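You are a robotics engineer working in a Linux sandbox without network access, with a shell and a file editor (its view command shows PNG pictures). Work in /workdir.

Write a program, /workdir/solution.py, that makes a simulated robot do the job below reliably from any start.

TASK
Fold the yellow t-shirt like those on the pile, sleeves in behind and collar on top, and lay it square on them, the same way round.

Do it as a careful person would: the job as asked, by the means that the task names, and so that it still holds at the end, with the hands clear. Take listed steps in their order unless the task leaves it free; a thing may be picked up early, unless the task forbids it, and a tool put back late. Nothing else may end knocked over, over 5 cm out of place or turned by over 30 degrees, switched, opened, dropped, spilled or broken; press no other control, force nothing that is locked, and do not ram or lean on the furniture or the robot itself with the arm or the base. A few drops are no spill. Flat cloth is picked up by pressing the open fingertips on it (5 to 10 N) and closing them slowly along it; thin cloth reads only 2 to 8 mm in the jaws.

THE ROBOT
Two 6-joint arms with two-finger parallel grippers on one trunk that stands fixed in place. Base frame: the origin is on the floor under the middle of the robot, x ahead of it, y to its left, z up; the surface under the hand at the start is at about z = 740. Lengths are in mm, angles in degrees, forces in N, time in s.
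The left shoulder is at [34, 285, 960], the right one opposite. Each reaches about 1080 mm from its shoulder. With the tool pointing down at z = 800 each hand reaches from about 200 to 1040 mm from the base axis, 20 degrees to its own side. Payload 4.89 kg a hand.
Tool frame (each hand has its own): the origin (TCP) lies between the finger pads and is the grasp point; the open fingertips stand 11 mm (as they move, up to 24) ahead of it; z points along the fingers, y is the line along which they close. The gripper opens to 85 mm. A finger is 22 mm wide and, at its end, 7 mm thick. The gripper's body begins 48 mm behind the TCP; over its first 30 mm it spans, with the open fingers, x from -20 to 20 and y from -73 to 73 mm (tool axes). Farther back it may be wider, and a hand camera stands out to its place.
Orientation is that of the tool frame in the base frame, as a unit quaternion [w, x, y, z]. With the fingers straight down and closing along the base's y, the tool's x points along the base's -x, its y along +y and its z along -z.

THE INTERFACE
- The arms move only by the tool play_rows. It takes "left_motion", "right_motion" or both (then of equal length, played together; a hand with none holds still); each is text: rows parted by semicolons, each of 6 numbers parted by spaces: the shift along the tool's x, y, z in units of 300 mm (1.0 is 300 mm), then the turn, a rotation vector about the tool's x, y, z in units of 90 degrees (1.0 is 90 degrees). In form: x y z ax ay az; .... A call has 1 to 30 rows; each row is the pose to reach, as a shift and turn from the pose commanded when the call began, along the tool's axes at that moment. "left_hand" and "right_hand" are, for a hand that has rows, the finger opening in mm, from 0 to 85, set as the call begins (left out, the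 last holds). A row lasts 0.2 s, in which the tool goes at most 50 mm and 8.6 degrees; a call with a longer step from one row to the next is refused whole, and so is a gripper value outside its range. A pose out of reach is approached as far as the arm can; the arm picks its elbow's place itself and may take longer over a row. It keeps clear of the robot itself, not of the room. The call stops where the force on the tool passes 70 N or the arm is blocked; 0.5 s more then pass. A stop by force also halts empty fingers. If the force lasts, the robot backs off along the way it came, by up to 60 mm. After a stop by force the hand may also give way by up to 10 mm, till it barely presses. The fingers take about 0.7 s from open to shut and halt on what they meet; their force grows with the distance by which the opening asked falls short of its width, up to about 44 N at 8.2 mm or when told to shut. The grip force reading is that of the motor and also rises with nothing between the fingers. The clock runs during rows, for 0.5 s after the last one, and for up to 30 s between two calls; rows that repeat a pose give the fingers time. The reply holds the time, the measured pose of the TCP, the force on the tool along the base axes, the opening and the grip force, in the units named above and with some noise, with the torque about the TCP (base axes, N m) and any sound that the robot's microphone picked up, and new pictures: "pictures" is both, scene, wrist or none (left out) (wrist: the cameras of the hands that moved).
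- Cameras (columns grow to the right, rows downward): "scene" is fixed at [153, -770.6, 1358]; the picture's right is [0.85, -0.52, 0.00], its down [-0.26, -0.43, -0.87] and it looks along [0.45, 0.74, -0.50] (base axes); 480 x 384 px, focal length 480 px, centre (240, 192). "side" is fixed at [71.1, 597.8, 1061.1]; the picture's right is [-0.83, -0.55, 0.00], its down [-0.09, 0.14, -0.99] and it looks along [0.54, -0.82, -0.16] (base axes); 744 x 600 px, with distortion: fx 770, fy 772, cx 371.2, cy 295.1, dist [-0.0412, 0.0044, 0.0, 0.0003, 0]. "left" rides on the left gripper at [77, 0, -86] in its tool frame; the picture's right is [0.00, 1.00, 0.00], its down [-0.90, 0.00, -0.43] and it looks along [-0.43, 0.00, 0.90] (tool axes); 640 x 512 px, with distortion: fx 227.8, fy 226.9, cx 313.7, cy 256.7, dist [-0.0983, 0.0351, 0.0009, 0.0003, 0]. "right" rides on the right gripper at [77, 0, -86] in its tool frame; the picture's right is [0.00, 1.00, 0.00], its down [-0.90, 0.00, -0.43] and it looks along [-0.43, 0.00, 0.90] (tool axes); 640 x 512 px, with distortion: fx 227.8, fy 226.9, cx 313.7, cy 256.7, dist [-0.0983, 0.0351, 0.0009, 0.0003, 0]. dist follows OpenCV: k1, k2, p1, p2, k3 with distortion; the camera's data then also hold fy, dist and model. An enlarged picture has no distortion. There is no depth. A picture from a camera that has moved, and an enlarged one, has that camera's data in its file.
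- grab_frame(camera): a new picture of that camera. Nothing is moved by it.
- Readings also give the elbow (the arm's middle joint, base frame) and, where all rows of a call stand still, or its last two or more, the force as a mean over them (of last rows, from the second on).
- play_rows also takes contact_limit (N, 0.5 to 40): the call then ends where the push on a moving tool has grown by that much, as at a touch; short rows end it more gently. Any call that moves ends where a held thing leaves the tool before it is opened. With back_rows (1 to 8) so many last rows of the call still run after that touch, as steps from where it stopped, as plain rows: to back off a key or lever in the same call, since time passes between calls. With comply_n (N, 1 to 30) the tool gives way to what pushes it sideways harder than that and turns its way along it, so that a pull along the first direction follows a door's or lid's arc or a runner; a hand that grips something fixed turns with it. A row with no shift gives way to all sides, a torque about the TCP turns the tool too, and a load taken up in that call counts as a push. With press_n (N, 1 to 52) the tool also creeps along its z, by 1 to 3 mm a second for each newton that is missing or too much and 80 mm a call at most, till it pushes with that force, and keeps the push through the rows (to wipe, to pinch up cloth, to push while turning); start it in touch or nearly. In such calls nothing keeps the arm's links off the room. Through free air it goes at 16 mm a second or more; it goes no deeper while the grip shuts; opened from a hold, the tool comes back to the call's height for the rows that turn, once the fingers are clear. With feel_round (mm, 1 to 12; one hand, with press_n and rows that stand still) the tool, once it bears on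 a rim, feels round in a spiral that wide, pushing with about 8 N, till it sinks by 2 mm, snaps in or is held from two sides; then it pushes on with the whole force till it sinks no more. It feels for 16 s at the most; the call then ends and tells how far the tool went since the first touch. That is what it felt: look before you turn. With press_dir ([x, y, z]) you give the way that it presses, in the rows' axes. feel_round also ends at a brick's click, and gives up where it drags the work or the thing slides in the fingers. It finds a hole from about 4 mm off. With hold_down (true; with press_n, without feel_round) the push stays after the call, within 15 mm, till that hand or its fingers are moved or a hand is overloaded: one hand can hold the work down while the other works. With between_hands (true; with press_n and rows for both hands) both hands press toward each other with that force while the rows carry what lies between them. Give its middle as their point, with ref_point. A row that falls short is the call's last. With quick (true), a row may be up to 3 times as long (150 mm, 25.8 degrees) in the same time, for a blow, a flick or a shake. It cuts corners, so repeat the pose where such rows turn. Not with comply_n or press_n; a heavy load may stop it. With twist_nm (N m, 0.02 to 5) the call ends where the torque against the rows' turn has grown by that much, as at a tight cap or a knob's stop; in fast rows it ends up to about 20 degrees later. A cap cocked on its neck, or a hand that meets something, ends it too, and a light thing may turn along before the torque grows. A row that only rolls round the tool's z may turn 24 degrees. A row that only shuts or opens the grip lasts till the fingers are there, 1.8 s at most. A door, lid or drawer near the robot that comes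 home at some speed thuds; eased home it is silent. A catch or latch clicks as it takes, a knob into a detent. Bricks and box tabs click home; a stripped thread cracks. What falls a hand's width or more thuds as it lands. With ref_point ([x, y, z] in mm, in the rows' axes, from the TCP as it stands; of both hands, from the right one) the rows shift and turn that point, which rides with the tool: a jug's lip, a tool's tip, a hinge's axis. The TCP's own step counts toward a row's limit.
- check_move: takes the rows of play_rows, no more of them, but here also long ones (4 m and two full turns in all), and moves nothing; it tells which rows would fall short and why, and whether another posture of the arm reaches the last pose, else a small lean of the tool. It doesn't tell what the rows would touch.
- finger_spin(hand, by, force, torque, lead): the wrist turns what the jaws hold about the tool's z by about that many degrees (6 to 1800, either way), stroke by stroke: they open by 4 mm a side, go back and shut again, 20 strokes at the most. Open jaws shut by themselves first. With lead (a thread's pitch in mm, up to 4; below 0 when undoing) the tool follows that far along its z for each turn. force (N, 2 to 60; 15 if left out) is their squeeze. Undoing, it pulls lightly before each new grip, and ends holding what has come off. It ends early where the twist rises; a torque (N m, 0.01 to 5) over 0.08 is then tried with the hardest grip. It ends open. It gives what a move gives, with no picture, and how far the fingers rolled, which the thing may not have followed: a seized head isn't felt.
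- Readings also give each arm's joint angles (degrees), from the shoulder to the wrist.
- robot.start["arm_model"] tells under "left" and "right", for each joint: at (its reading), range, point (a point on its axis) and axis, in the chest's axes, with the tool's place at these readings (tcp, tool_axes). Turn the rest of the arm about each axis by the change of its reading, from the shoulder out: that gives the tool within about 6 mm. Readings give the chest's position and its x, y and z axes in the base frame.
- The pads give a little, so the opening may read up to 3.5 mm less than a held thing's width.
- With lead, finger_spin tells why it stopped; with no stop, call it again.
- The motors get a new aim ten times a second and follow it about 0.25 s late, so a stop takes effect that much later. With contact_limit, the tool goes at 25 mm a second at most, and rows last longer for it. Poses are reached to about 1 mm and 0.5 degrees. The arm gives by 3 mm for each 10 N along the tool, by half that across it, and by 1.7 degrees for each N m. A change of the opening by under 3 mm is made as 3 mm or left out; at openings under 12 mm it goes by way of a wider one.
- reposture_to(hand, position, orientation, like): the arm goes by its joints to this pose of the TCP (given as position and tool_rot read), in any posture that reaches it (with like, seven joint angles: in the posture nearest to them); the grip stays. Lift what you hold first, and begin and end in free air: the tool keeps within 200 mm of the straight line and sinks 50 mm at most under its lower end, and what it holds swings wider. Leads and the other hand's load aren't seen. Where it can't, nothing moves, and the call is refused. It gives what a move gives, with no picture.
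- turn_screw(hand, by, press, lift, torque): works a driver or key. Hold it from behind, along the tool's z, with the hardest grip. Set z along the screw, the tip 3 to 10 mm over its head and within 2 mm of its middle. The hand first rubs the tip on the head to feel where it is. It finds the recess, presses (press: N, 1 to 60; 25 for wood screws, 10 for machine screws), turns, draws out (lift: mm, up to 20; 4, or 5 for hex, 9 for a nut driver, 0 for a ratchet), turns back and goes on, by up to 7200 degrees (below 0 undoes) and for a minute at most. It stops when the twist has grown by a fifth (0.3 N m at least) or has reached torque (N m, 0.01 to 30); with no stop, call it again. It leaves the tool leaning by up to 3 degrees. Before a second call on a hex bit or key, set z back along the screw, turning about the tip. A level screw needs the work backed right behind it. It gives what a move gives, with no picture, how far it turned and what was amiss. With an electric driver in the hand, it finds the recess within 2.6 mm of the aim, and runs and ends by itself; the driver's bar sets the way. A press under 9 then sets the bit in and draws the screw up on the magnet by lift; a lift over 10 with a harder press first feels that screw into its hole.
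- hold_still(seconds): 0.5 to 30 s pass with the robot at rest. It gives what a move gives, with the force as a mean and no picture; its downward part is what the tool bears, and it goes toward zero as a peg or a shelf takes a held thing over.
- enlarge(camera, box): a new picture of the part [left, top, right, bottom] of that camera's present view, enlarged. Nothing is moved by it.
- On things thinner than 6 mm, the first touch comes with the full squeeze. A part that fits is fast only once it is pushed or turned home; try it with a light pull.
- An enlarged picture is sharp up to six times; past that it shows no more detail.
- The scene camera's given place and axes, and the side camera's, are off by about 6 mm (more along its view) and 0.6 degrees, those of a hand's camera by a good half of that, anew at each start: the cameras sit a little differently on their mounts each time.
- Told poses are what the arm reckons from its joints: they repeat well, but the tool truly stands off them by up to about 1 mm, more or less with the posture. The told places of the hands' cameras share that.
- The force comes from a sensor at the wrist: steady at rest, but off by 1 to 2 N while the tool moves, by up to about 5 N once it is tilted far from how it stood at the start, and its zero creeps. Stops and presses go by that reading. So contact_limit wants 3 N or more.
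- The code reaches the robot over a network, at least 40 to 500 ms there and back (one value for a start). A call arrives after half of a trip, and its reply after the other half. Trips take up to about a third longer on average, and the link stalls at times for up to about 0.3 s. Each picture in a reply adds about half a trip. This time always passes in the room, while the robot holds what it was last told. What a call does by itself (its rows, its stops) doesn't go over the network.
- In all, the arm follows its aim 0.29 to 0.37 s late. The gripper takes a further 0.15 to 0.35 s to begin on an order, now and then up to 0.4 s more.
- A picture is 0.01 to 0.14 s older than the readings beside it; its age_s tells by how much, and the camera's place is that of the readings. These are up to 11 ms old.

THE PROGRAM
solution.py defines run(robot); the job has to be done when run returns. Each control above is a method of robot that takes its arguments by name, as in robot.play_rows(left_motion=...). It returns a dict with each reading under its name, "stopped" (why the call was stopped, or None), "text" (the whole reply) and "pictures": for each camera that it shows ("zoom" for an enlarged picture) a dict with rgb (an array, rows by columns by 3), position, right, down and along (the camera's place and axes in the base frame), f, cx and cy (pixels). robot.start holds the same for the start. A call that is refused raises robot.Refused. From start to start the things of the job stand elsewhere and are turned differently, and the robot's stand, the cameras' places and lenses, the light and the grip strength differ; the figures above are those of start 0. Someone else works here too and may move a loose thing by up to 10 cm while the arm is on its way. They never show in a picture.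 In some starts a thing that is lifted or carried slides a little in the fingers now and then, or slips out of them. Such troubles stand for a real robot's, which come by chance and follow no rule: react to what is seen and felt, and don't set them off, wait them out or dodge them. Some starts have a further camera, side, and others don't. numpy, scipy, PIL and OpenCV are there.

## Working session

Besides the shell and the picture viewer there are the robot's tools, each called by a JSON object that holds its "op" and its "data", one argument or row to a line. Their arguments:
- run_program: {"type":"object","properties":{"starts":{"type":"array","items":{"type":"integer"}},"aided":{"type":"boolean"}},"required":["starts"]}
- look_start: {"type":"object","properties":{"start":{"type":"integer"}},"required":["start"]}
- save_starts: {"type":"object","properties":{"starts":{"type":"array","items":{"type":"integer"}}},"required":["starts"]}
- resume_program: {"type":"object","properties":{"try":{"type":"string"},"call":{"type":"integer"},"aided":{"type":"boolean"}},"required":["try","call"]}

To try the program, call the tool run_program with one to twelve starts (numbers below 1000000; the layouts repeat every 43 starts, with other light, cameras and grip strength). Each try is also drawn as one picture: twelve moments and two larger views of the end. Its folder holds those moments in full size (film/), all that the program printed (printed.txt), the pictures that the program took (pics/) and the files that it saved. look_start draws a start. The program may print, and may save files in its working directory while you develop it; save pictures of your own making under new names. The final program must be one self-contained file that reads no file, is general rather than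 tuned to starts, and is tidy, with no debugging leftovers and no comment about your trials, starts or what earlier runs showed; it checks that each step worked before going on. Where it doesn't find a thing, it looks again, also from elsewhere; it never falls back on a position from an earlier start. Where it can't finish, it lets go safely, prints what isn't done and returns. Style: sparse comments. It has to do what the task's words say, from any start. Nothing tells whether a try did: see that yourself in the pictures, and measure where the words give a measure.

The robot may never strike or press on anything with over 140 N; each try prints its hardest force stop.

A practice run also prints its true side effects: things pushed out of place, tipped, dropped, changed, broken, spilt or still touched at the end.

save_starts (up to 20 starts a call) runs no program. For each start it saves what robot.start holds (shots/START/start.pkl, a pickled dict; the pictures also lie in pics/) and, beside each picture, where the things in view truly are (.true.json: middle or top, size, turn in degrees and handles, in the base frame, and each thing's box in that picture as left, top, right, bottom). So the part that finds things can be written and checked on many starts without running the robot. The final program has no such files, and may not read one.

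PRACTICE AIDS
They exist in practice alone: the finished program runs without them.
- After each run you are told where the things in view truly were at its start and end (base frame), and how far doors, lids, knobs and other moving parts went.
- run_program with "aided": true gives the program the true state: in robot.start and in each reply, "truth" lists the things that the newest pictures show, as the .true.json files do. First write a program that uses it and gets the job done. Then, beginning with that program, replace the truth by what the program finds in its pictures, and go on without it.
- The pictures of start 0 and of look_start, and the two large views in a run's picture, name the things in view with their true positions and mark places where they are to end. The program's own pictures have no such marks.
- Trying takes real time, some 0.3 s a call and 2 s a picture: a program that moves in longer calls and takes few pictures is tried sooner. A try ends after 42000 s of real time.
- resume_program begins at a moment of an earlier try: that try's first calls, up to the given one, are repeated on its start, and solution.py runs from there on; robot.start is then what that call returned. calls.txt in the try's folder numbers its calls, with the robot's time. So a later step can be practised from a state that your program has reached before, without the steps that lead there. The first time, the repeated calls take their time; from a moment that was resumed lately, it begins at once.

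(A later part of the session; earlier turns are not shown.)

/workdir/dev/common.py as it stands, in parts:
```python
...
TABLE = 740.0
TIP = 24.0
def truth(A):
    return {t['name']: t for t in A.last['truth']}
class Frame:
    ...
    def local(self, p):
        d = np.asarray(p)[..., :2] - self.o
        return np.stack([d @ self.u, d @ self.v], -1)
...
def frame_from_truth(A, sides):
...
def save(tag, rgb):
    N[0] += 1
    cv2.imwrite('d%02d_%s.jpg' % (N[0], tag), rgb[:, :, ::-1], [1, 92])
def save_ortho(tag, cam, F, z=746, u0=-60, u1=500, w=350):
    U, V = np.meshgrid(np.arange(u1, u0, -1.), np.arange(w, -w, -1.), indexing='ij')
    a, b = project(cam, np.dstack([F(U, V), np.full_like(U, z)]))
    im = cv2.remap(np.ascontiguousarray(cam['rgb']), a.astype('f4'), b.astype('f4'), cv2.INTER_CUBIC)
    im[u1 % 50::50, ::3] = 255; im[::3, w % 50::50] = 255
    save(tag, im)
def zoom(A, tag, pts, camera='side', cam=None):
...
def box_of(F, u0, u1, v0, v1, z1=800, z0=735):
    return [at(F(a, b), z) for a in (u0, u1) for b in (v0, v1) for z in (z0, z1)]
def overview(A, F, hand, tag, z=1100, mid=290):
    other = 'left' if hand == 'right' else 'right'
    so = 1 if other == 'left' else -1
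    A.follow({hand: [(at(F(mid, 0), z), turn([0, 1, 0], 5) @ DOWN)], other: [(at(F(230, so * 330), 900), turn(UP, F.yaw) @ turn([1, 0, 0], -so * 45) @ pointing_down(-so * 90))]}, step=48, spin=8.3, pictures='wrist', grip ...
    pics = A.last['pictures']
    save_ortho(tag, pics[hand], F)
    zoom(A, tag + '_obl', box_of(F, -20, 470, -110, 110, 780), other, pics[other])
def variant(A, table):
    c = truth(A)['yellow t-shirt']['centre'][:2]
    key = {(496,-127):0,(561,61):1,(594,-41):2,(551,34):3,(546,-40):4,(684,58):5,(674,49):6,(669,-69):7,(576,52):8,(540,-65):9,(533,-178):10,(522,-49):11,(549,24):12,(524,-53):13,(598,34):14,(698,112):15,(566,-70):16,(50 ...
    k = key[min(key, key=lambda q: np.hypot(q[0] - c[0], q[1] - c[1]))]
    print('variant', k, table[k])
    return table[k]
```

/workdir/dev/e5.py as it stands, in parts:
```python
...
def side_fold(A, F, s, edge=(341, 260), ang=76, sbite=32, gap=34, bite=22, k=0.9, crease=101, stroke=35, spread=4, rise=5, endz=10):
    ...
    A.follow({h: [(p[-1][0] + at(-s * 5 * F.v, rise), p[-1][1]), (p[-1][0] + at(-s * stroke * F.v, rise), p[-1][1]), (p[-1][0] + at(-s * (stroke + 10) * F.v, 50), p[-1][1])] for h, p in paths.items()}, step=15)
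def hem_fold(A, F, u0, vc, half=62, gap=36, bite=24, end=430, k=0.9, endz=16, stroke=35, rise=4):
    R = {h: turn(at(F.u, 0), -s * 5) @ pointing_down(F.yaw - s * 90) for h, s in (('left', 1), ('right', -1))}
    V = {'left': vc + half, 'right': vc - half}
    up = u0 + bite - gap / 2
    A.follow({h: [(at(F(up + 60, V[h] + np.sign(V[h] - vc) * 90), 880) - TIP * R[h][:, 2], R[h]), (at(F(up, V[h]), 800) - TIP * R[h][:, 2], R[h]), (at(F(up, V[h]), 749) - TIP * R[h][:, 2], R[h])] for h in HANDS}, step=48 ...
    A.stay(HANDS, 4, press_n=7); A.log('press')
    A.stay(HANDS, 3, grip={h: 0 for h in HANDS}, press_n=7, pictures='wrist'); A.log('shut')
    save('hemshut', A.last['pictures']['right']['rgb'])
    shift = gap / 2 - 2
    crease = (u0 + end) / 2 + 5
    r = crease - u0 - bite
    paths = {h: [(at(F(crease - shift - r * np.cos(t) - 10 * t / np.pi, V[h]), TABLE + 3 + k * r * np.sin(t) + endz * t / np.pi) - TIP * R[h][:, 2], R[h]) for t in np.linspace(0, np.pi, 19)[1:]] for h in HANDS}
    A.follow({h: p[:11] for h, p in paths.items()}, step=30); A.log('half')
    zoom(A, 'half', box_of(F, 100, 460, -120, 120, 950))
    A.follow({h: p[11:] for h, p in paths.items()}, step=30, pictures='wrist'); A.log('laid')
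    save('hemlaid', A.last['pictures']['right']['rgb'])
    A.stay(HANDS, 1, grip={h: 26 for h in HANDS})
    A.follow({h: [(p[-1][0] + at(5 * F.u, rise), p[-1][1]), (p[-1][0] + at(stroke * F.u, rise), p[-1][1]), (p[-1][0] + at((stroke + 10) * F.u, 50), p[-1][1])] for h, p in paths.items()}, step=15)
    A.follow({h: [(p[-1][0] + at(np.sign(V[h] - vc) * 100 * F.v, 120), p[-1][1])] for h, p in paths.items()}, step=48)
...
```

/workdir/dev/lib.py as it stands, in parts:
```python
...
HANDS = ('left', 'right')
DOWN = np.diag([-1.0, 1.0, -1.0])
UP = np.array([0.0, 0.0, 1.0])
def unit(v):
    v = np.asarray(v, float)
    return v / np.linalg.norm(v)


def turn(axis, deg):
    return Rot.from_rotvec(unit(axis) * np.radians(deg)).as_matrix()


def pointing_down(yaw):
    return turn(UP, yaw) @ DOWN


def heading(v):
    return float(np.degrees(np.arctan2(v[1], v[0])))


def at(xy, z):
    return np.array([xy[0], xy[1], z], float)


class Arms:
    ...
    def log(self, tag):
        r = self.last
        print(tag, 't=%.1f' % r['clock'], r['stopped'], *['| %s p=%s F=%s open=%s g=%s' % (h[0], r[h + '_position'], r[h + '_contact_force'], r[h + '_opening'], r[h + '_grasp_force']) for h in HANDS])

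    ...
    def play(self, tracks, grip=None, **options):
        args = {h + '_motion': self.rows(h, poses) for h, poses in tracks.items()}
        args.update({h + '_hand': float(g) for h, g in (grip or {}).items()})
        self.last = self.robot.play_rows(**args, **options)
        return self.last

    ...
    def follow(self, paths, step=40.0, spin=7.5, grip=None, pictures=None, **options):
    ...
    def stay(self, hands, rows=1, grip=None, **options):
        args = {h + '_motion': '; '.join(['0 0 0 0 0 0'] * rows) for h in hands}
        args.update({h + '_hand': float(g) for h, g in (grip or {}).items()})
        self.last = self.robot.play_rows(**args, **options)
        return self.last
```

View /tmp/s.png

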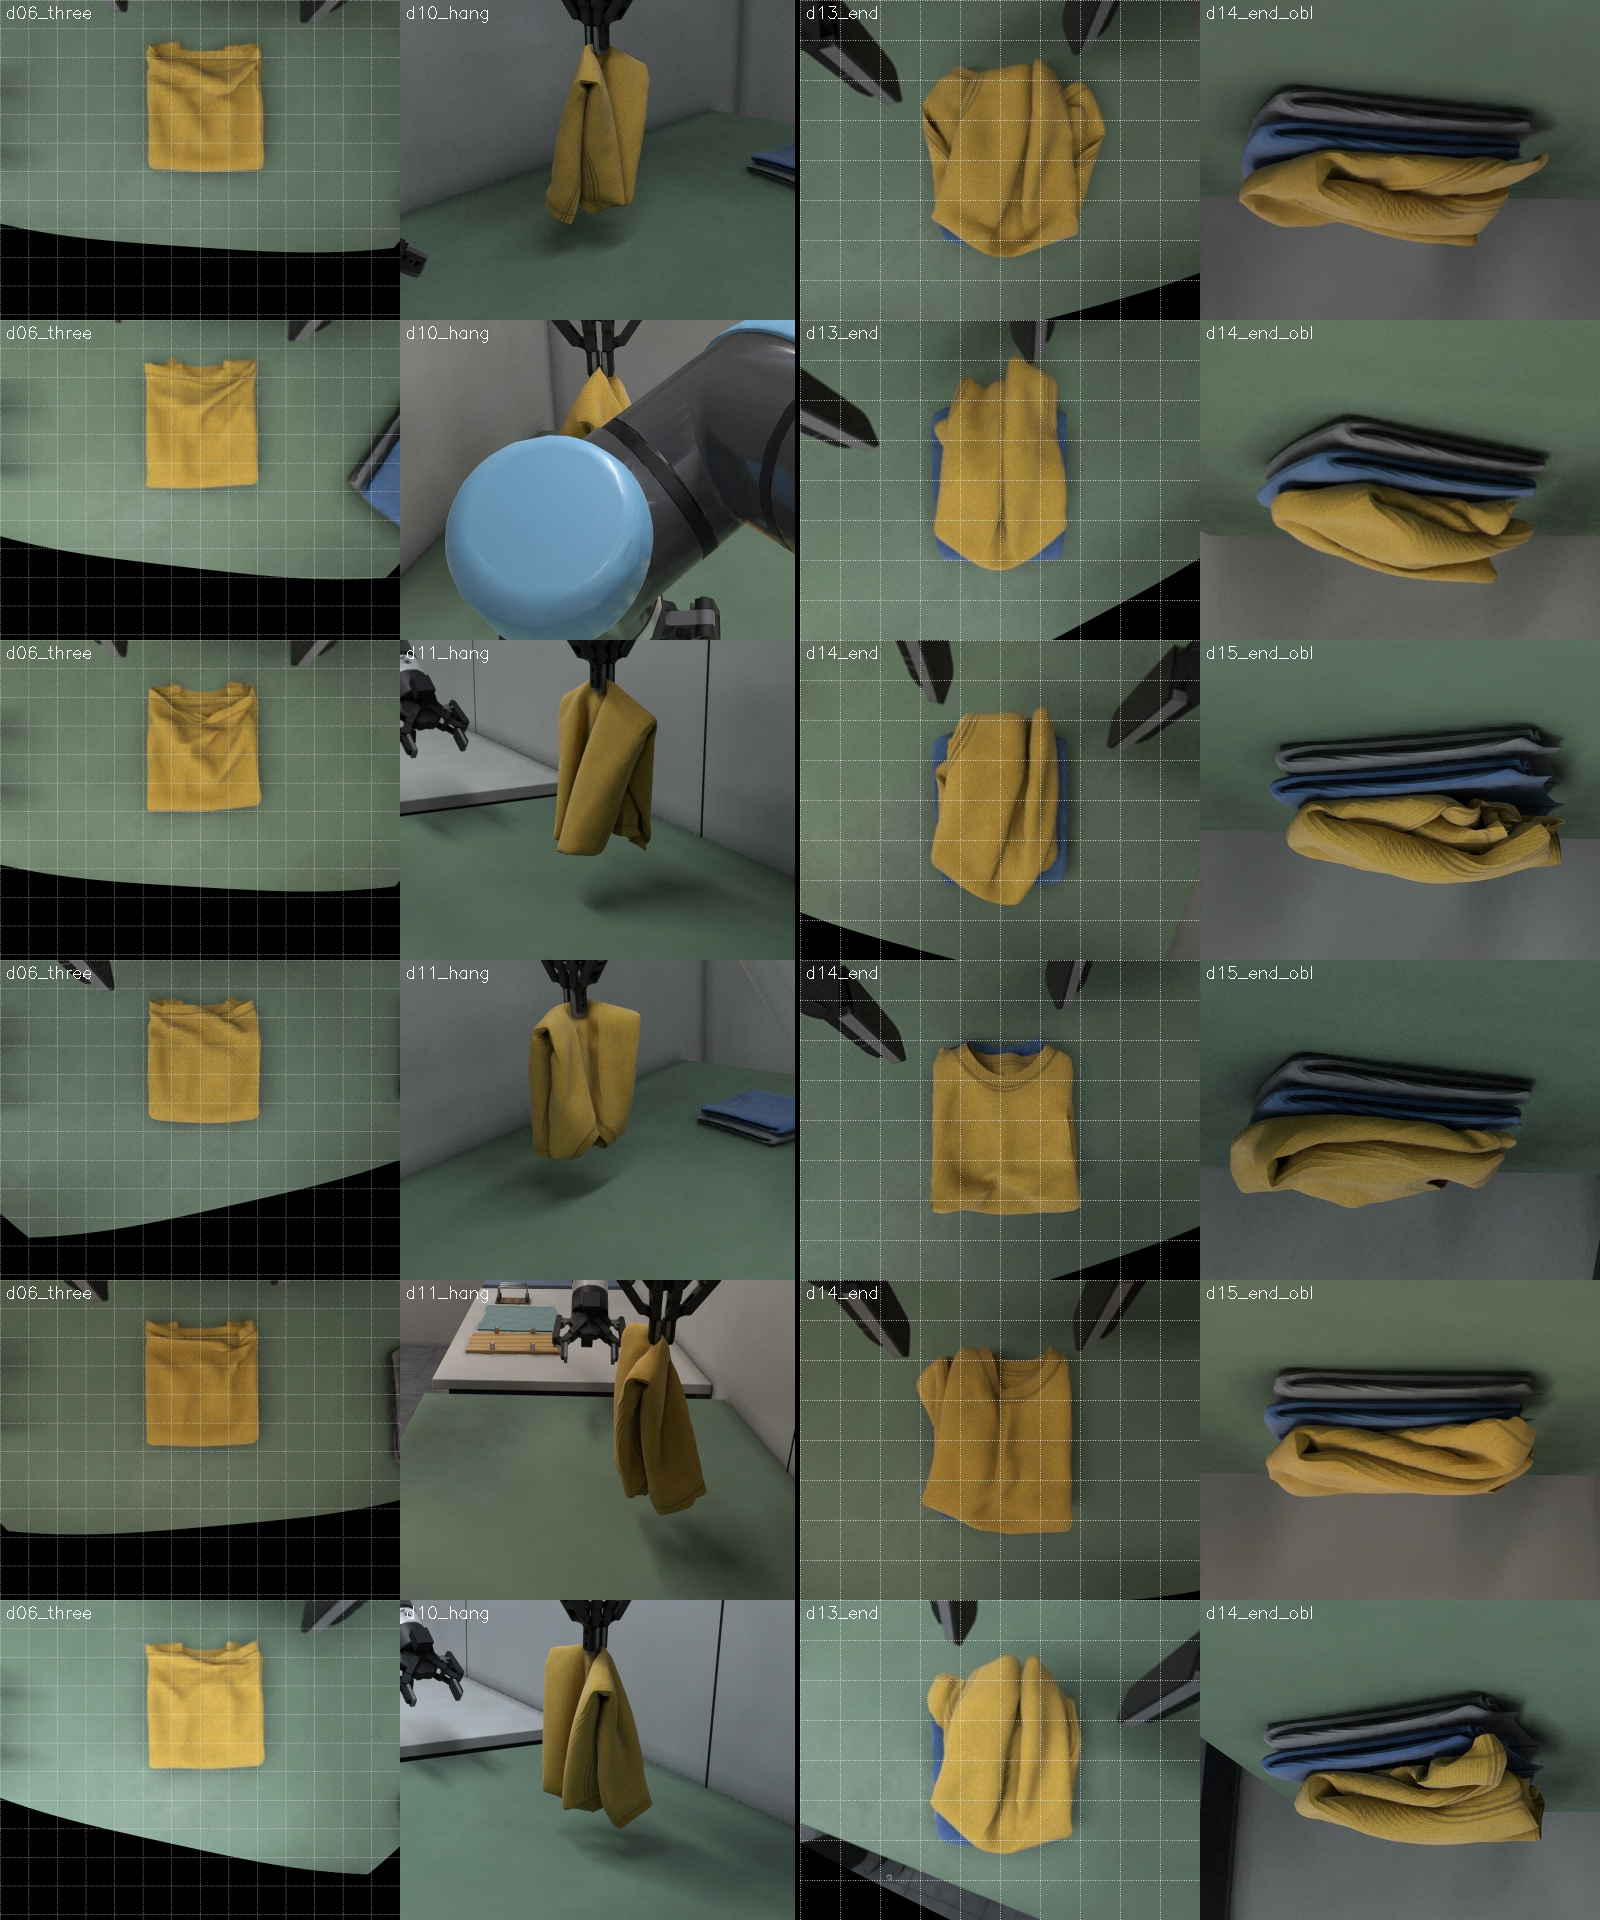

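```bash
cd /workdir/dev && python3 - <<'E'
s=open('e5.py').read()
open('base5.py','w').write(s[:s.index('def hem_fold')])
E
cat > e6.py <<'E'
SIDE = {'left': 1, 'right': -1}
def stretch(hand, tip, R):
    S = np.array([60, 420 * SIDE[hand], 960.])
    W = tip - 266 * R[:, 2] - S
    d = max(np.hypot(*W[:2]), 135)
    az = np.arctan2(W[1], W[0]) + SIDE[hand] * np.arcsin(134 / d)
    out = np.array([np.cos(az), np.sin(az), 0]); a = np.cross(UP, out)
    e = unit(np.cross(R[:, 2], a))
    Q = W - 100 * e
    return np.hypot(Q @ out, Q[2])
def leaned(hand, tip, R):
    out = at(unit(tip[:2] - [60, 420 * SIDE[hand]]), 0)
    ax = np.cross(out, UP)
    far = stretch(hand, tip, R) > 500
    best = None
    for t in np.arange(0, 58, 1.0):
        Rt = turn(ax, t if far else -t) @ R
        s = stretch(hand, tip, Rt)
        if 175 <= s <= 790 + 0.4 * t:
            break
    return Rt
def pose(hand, tip, R):
    R = leaned(hand, tip, R)
    return tip - TIP * R[:, 2], R
def tip_of(A, h):
    p, R = A.pose(h)
    return p + TIP * R[:, 2]
def pinch_end(A, G, half, gap, bite, tilt, z0, side=None, tag='pinch'):
    # G: origin at the middle of the edge, u pointing into the cloth
    fwd = 1 if G.u[0] > 0 else -1
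    side = side or {'left': 4, 'right': 4}
    yaw = G.yaw if fwd > 0 else G.yaw - 180
    R0 = {h: turn(at(fwd * G.u, 0), -SIDE[h] * side[h]) @ pointing_down(yaw - SIDE[h] * 90) for h in HANDS}
    R = {h: turn(at(G.v, 0), -tilt) @ R0[h] for h in HANDS}
    V = {h: fwd * SIDE[h] * half for h in HANDS}
    up = bite - gap / 2
    zz = {h: z0 + 11 * np.sin(np.radians(side[h])) for h in HANDS}
    A.follow({h: [pose(h, at(G(up + 40 * fwd, V[h] * 2), 880), R[h]), pose(h, at(G(up, V[h]), 800), R[h]), pose(h, at(G(up, V[h]), zz[h]), R[h])] for h in HANDS}, step=48, spin=8.3, grip={h: gap for h in HANDS}); A.log('above')
    A.stay(HANDS, 5, press_n=8); A.log('press')
    A.stay(HANDS, 3, grip={h: 0 for h in HANDS}, press_n=8, pictures='wrist'); A.log('shut')
    save(tag, A.last['pictures']['right']['rgb'])
    return R0, V
def let_go(A, d, hands=HANDS, opening=26, rise=4, stroke=35):
    A.stay(hands, 1, grip={h: opening for h in hands})
    A.follow({h: [(A.pose(h)[0] + at(a * d, z), A.pose(h)[1]) for a, z in ((5, rise), (stroke, rise), (stroke + 10, 50))] for h in hands}, step=15)
def hem_fold(A, F, half=78, gap=32, bite=24, tilt=8, end=420, k=0.9, endz=16, spread=4):
    R, V = pinch_end(A, F, half, gap, bite, tilt, 749, tag='hemshut')
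    shift = gap / 2 - 2
    crease = end / 2 + 5
    r = crease - bite
    paths = {h: [pose(h, at(F(crease - shift - r * np.cos(t) - 10 * t / np.pi, V[h] + SIDE[h] * spread * min(1, t)), TABLE + 3 + k * r * np.sin(t) + endz * t / np.pi), turn(at(F.v, 0), 25 * t / np.pi) @ R[h]) for t in np.linspace(0, np.pi, 19)[1:]] for h in HANDS}
    A.follow({h: p[:11] for h, p in paths.items()}, step=30); A.log('half')
    zoom(A, 'half', box_of(F, 100, 460, -120, 120, 950))
    A.follow({h: p[11:] for h, p in paths.items()}, step=30); A.log('laid')
    let_go(A, F.u)
    A.follow({h: [pose(h, at(F(380, SIDE[h] * 160), 870), R[h])] for h in HANDS}, step=48)
def crease_sides(A, F, force=4, inset=88):
    for s in (1, -1):
        far, near = ('left', 'right') if s > 0 else ('right', 'left')
        R = {h: pointing_down(F.yaw - SIDE[h] * 90) for h in HANDS}
        A.follow({h: [pose(h, at(F(220, SIDE[h] * 170), 850), R[h])] for h in HANDS}, step=48, spin=8.3, grip={h: 30 for h in HANDS})
        break
    # pats along both folds at once
    for u in (22, 90, 160, 300, 400):
        A.follow({h: [pose(h, at(F(u, SIDE[h] * inset), z), R[h]) for z in (775, 747)] for h in HANDS}, step=40)
        A.stay(HANDS, 3, press_n=force); A.log('pat')
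        A.follow({h: [pose(h, at(F(u, SIDE[h] * inset), 775), R[h])] for h in HANDS}, step=40)
    A.follow({h: [pose(h, at(F(330, SIDE[h] * 170), 850), R[h])] for h in HANDS}, step=48)
def pat_fold(A, G, z, force=10, hands=HANDS):
    R = {h: pointing_down(G.yaw) for h in HANDS}
    A.follow({h: [pose(h, at(G(14, SIDE[h] * 170), 860), R[h])] for h in HANDS}, step=48, spin=8.3, grip={h: 22 for h in HANDS})
    for v in (76,):
        A.follow({h: [pose(h, at(G(12, SIDE[h] * v), zz), R[h]) for zz in (z + 60, z + 12)] for h in HANDS}, step=40)
        A.stay(HANDS, 4, press_n=force); A.log('patfold')
        A.follow({h: [pose(h, at(G(12, SIDE[h] * v), z + 60), R[h]), pose(h, at(G(14, SIDE[h] * 170), 860), R[h])] for h in HANDS}, step=40)
def spin_pack(A, C, force=5):
    h = 'right'
    A.follow({'left': [(at(C(0, 330), 900), DOWN)], h: [(at(C.o, 840), pointing_down(C.yaw + 90))]}, step=48, spin=8.3, grip={h: 85})
    A.follow({h: [(at(C.o, 765), pointing_down(C.yaw + 90))]}, step=25); A.log('down')
    A.stay([h], 4, press_n=force); A.log('press')
    p = A.pose(h)[0]
    A.follow({h: [(p, pointing_down(C.yaw + 90 - a)) for a in (45, 90)]}, spin=8.3, press_n=force); A.log('spun')
    p = A.pose(h)[0]
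    A.follow({h: [(p, pointing_down(C.yaw + 90 - a)) for a in (135, 180)]}, spin=8.3, press_n=force); A.log('spun')
    A.follow({h: [(p + [0, 0, 80], pointing_down(C.yaw - 90))]})
def show(A, tag, F):
    sh = truth(A)['yellow t-shirt']
    print(tag, 'corners', np.round(F.local(np.array(sh['corners']))).tolist(), 'own', np.round(F.local(np.array(sh['own_corners']))).tolist(), [c[2] for c in sh['own_corners']], 'neck', np.round(F.local(np.array(sh['neck']))), sh['neck'][2], 'top', sh['top_z'], sh['lies_open'])
def pack_frame(A, F):
    sh = truth(A)['yellow t-shirt']
    c = np.array(sh['corners'])[:, :2]; neck = np.array(sh['neck'][:2])
    c = c[np.argsort(np.linalg.norm(c - neck, axis=1))]
    fold = (c[2] + c[3]) / 2; top = (c[0] + c[1]) / 2
    G = Frame(fold, heading(top - fold))
    return Frame(G(-2, 0), G.yaw), G.local(neck)[0] + 2
def finish(A, pile):
    h = 'right'
    A.follow({h: [(at(pile.o + [60, -40], 900), A.pose(h)[1]), (at(pile.o + [60, 0], 980), turn([0, 1, 0], 10) @ DOWN)], 'left': [(at(pile.o + [0, 300], 900), A.pose('left')[1]), (at(pile.o + [0, 400], 860), turn([1, 0, 0], -50) @ pointing_down(-90))]}, step=48, spin=8.3, grip={h: 85, 'left': 85}, pictures='wrist')
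    save_ortho('end', A.last['pictures'][h], pile, 795, -200, 200, 250)
    zoom(A, 'end_obl', box_of(pile, -140, 140, -110, 110, 830), 'left', A.last['pictures']['left'])
    show(A, 'END', pile)
def carry_two(A, G, L, pile, where):
    top = 782
    if where == 'open':
        E = Frame(G(L - 2, 0), G.yaw + 180); bite = 30
        R, V = pinch_end(A, E, 76, 42, bite, 13, 752, {'left': 15, 'right': 4}, 'shut')
        D = Frame(pile(97, 0), pile.yaw + 180)
    else:
        E = G; bite = 30
        R, V = pinch_end(A, E, 68, 48, bite, 15, 756, {'left': 15, 'right': 4}, 'shut')
        D = Frame(pile(-114, 0), pile.yaw)
    V = {h: V[h] + np.sign(V[h]) * 3 for h in HANDS}
    paths = {h: [pose(h, at(E(10 + 0.7 * L * (1 - np.cos(t)), V[h]), TABLE + 8 + (L - 20) * np.sin(t)), R[h]) for t in np.linspace(0, np.pi / 2, 10)[1:]] + [pose(h, at(E(10 + 0.7 * L, V[h]), top + L + 15), R[h])] for h in HANDS}
    A.follow(paths, step=25); A.log('hang')
    zoom(A, 'hang', box_of(E, 40, 280, -130, 130, 1080))
    dy = (D.yaw + 180 - E.yaw + 180) % 360 - 180
    over = 5 if where == 'open' else 30
    a, b = E(10 + 0.7 * L, 0), D(L + over, 0)
    def both(c, dyaw, z, lean=0):
        Q = Frame(c, E.yaw + dyaw)
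        return {h: pose(h, at(Q(0, V[h]), z), turn(at(Q.v, 0), lean) @ turn(UP, dyaw) @ R[h]) for h in HANDS}
    way = [both(a + f * (b - a), f * dy, top + L + 15) for f in np.linspace(0, 1, 13)[1:]]
    A.follow({h: [w[h] for w in way] for h in HANDS}, step=30); A.log('over')
    print('want', {h: way[-1][h][0].round() for h in HANDS}, 'tilt', np.degrees(np.arccos(-way[-1]['left'][1][2, 2])))
    e, endz = 22, 16
    way = [both(D(L + over + f * (e - L - over), 0), dy, top + endz + (L - e - (5 if where == 'open' else 5) - endz) * (1 - f ** 1.4) ** 0.85) for f in np.linspace(0, 1, 13)]
    A.follow({h: [w[h] for w in way] for h in HANDS}, step=22, pictures='wrist'); A.log('laid')
    print('want', {h: way[-1][h][0].round() for h in HANDS}, 'tilt', np.degrees(np.arccos(-way[-1]['left'][1][2, 2])))
    save('laid', A.last['pictures']['right']['rgb'])
    let_go(A, -D.u, stroke=25)
def carry_one(A, G, L, pile, tilt=60, gap=56, depth=45, endz=22):
    h = 'right'
    L += 17
    Rv = pointing_down(G.yaw + 90)
    R = turn(at(G.v, 0), -tilt) @ Rv
    t = np.radians(tilt)
    c = at(np.cos(t) * G.u, np.sin(t))
    Rl = turn(at(G.u, 0), -5) @ pointing_down(G.yaw - 90)
    A.follow({'left': [(at(G(170, 200), 880), Rl)], h: [(at(G(-30, 0), 860), R)]}, step=48, spin=8.3, grip={h: gap, 'left': 20})
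    low = lambda a: at(G(a, 0), TABLE + 1.0 + 7 * np.sin(t))
    tcp = lambda a, g: low(a) + g / 2 * c - 23.5 * R[:, 2]
    A.follow({h: [(tcp(-15, gap) + [0, 0, 20], R), (tcp(-15, gap), R)], 'left': [pose('left', at(G(165, 0), 810), Rl), pose('left', at(G(165, 0), 752), Rl)]}, step=35); A.log('above')
    A.stay(['left'], 3, press_n=3)
    A.follow({h: [(tcp(depth, gap), R)]}, step=10, pictures='wrist'); A.log('in')
    g0 = gap
    for g in (gap * 0.65, 18):
        A.play({h: [(tcp(depth, g0), R)] * 2 + [(tcp(depth, g), R)]}, grip={h: g}); A.log('close'); g0 = g
    A.stay([h], 1, grip={h: 0}, pictures='wrist'); A.log('shut')
    save('shut', A.last['pictures'][h]['rgb'])
    A.follow({'left': [pose('left', at(G(165, 0), 820), Rl), pose('left', at(G(165, 330), 880), Rl)]}, step=48)
    a0 = G.local(tip_of(A, h))[0]
    path = []
    for th in np.linspace(0, np.pi / 2, 10)[1:]:
        Rt = turn(at(G.v, 0), -tilt * (1 - th / (np.pi / 2))) @ Rv
        path.append((at(G(a0 + 0.6 * L * (1 - np.cos(th)), 0), TABLE + 12 + (L - 30) * np.sin(th)) - TIP * Rt[:, 2], Rt))
    path.append((path[-1][0] + [0, 0, 55], Rv))
    A.follow({h: path}, step=25); A.log('hang')
    zoom(A, 'hang', box_of(G, 0, 280, -130, 130, 1080))
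    Pf = Frame(pile(-115, 0), pile.yaw)
    p0 = path[-1][0]; p1 = at(Pf(259, 0), p0[2])
    y0, y1 = G.yaw + 90, pile.yaw - 90
    A.follow({h: [(p0 + f * (p1 - p0), pointing_down(y0 + f * (y1 - y0))) for f in np.linspace(0, 1, 9)[1:]]}, step=30, spin=8); A.log('over')
    b = depth - 12
    path = [pose(h, at(Pf(259 + f * (b - 259), 0), 782 + endz + (L - b - 20 - endz) * (1 - f) ** 0.85), turn(at(Pf.v, 0), -50 * f) @ pointing_down(y1)) for f in np.linspace(0, 1, 11)]
    A.follow({h: path}, step=20, pictures='wrist'); A.log('laid')
    save('laid', A.last['pictures'][h]['rgb'])
    let_go(A, -Pf.u, [h], 40, 10, 50)
def run(robot):
    t0 = time.time()
    A = Arms(robot)
    pl = truth(A)['folded blue t-shirt']; pile = Frame(pl['centre'][:2], pl['yaw'] + 90)
    how, crease, opt = variant(A, {1: ('one', 0, {}), 3: ('one', 1, {}), 14: ('one', 1, dict(depth=60)), 18: ('one', 0, dict(depth=60)),
         8: ('open', 0, {}), 9: ('open', 1, {}), 11: ('open', 0, {}), 16: ('open', 1, {}),
         12: ('fold', 0, {}), 13: ('fold', 1, {}), 2: ('fold', 0, {}), 19: ('fold', 1, {})})
    F = frame_from_truth(A, (1, -1))
    side_fold(A, F, -1)
    F = Frame(F(0, -16), F.yaw)
    A.follow({'left': [(at(F(100, 170), 880), DOWN)], 'right': [(at(F(250, -130), 880), DOWN)]}, step=48, pictures='wrist')
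    F = frame_from_truth(A, (1,))
    A.follow({'left': [(at(F(300, 240), 860), DOWN)], 'right': [(at(F(60, -60), 860), DOWN)]}, step=48)
    side_fold(A, F, 1)
    if crease:
        A.follow({'left': [(at(F(300, 170), 880), DOWN)], 'right': [(at(F(100, -130), 880), DOWN)]}, step=48, pictures='wrist')
        crease_sides(A, frame_from_truth(A, ()), 8)
    overview(A, F, 'right', 'two'); print('real', time.time() - t0)
    F = frame_from_truth(A, ())
    hem_fold(A, F)
    if crease:
        A.stay(HANDS, 1, pictures='wrist'); show(A, 'PACK0', F)
        pat_fold(A, pack_frame(A, F)[0], TABLE)
    overview(A, F, 'right', 'three', 1000, 340); print('real', time.time() - t0)
    show(A, 'PACK', F)
    G, L = pack_frame(A, F)
    if how == 'one':
        carry_one(A, G, L, pile, **opt)
    else:
        spin_pack(A, Frame(G(L / 2, 0), G.yaw))
        overview(A, F, 'right', 'spun', 1000, 340)
        show(A, 'SPUN', F)
        G, L = pack_frame(A, F)
        print('yaw', G.yaw - F.yaw, L)
        carry_two(A, G, L, pile, how)
    finish(A, pile); print('real', time.time() - t0)
    print('.' * 3000)
E
cat lib.py common.py base5.py e6.py > ../solution.py; cd ..; python3 -c "
from solution import *
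print(stretch('right',np.array([309,-430,801.]),DOWN), stretch('left',np.array([977,356,776.]),DOWN))
for p in [(589,-515),(766,-434),(639,-474),(482,-544),(600,-300)]:
    R=leaned('left',at(p,800),pointing_down(-90)); print(p,np.degrees(np.arccos(-R[2,2])),stretch('left',at(p,800),R))
"; sed -i "s/print('.' \* 3000)/print(' ' * 3000)/" solution.py dev/e6.py
```

```text
153.533634400598 813.5543807182372
(589, -515) 45.00000000000001 805.9822667372875
(766, -434) 56.99999999999999 825.7610448295447
(639, -474) 41.0 804.9973969107132
(482, -544) 37.0 801.9602405320962
(600, -300) 1.9999999999999472 787.3249564458473
```

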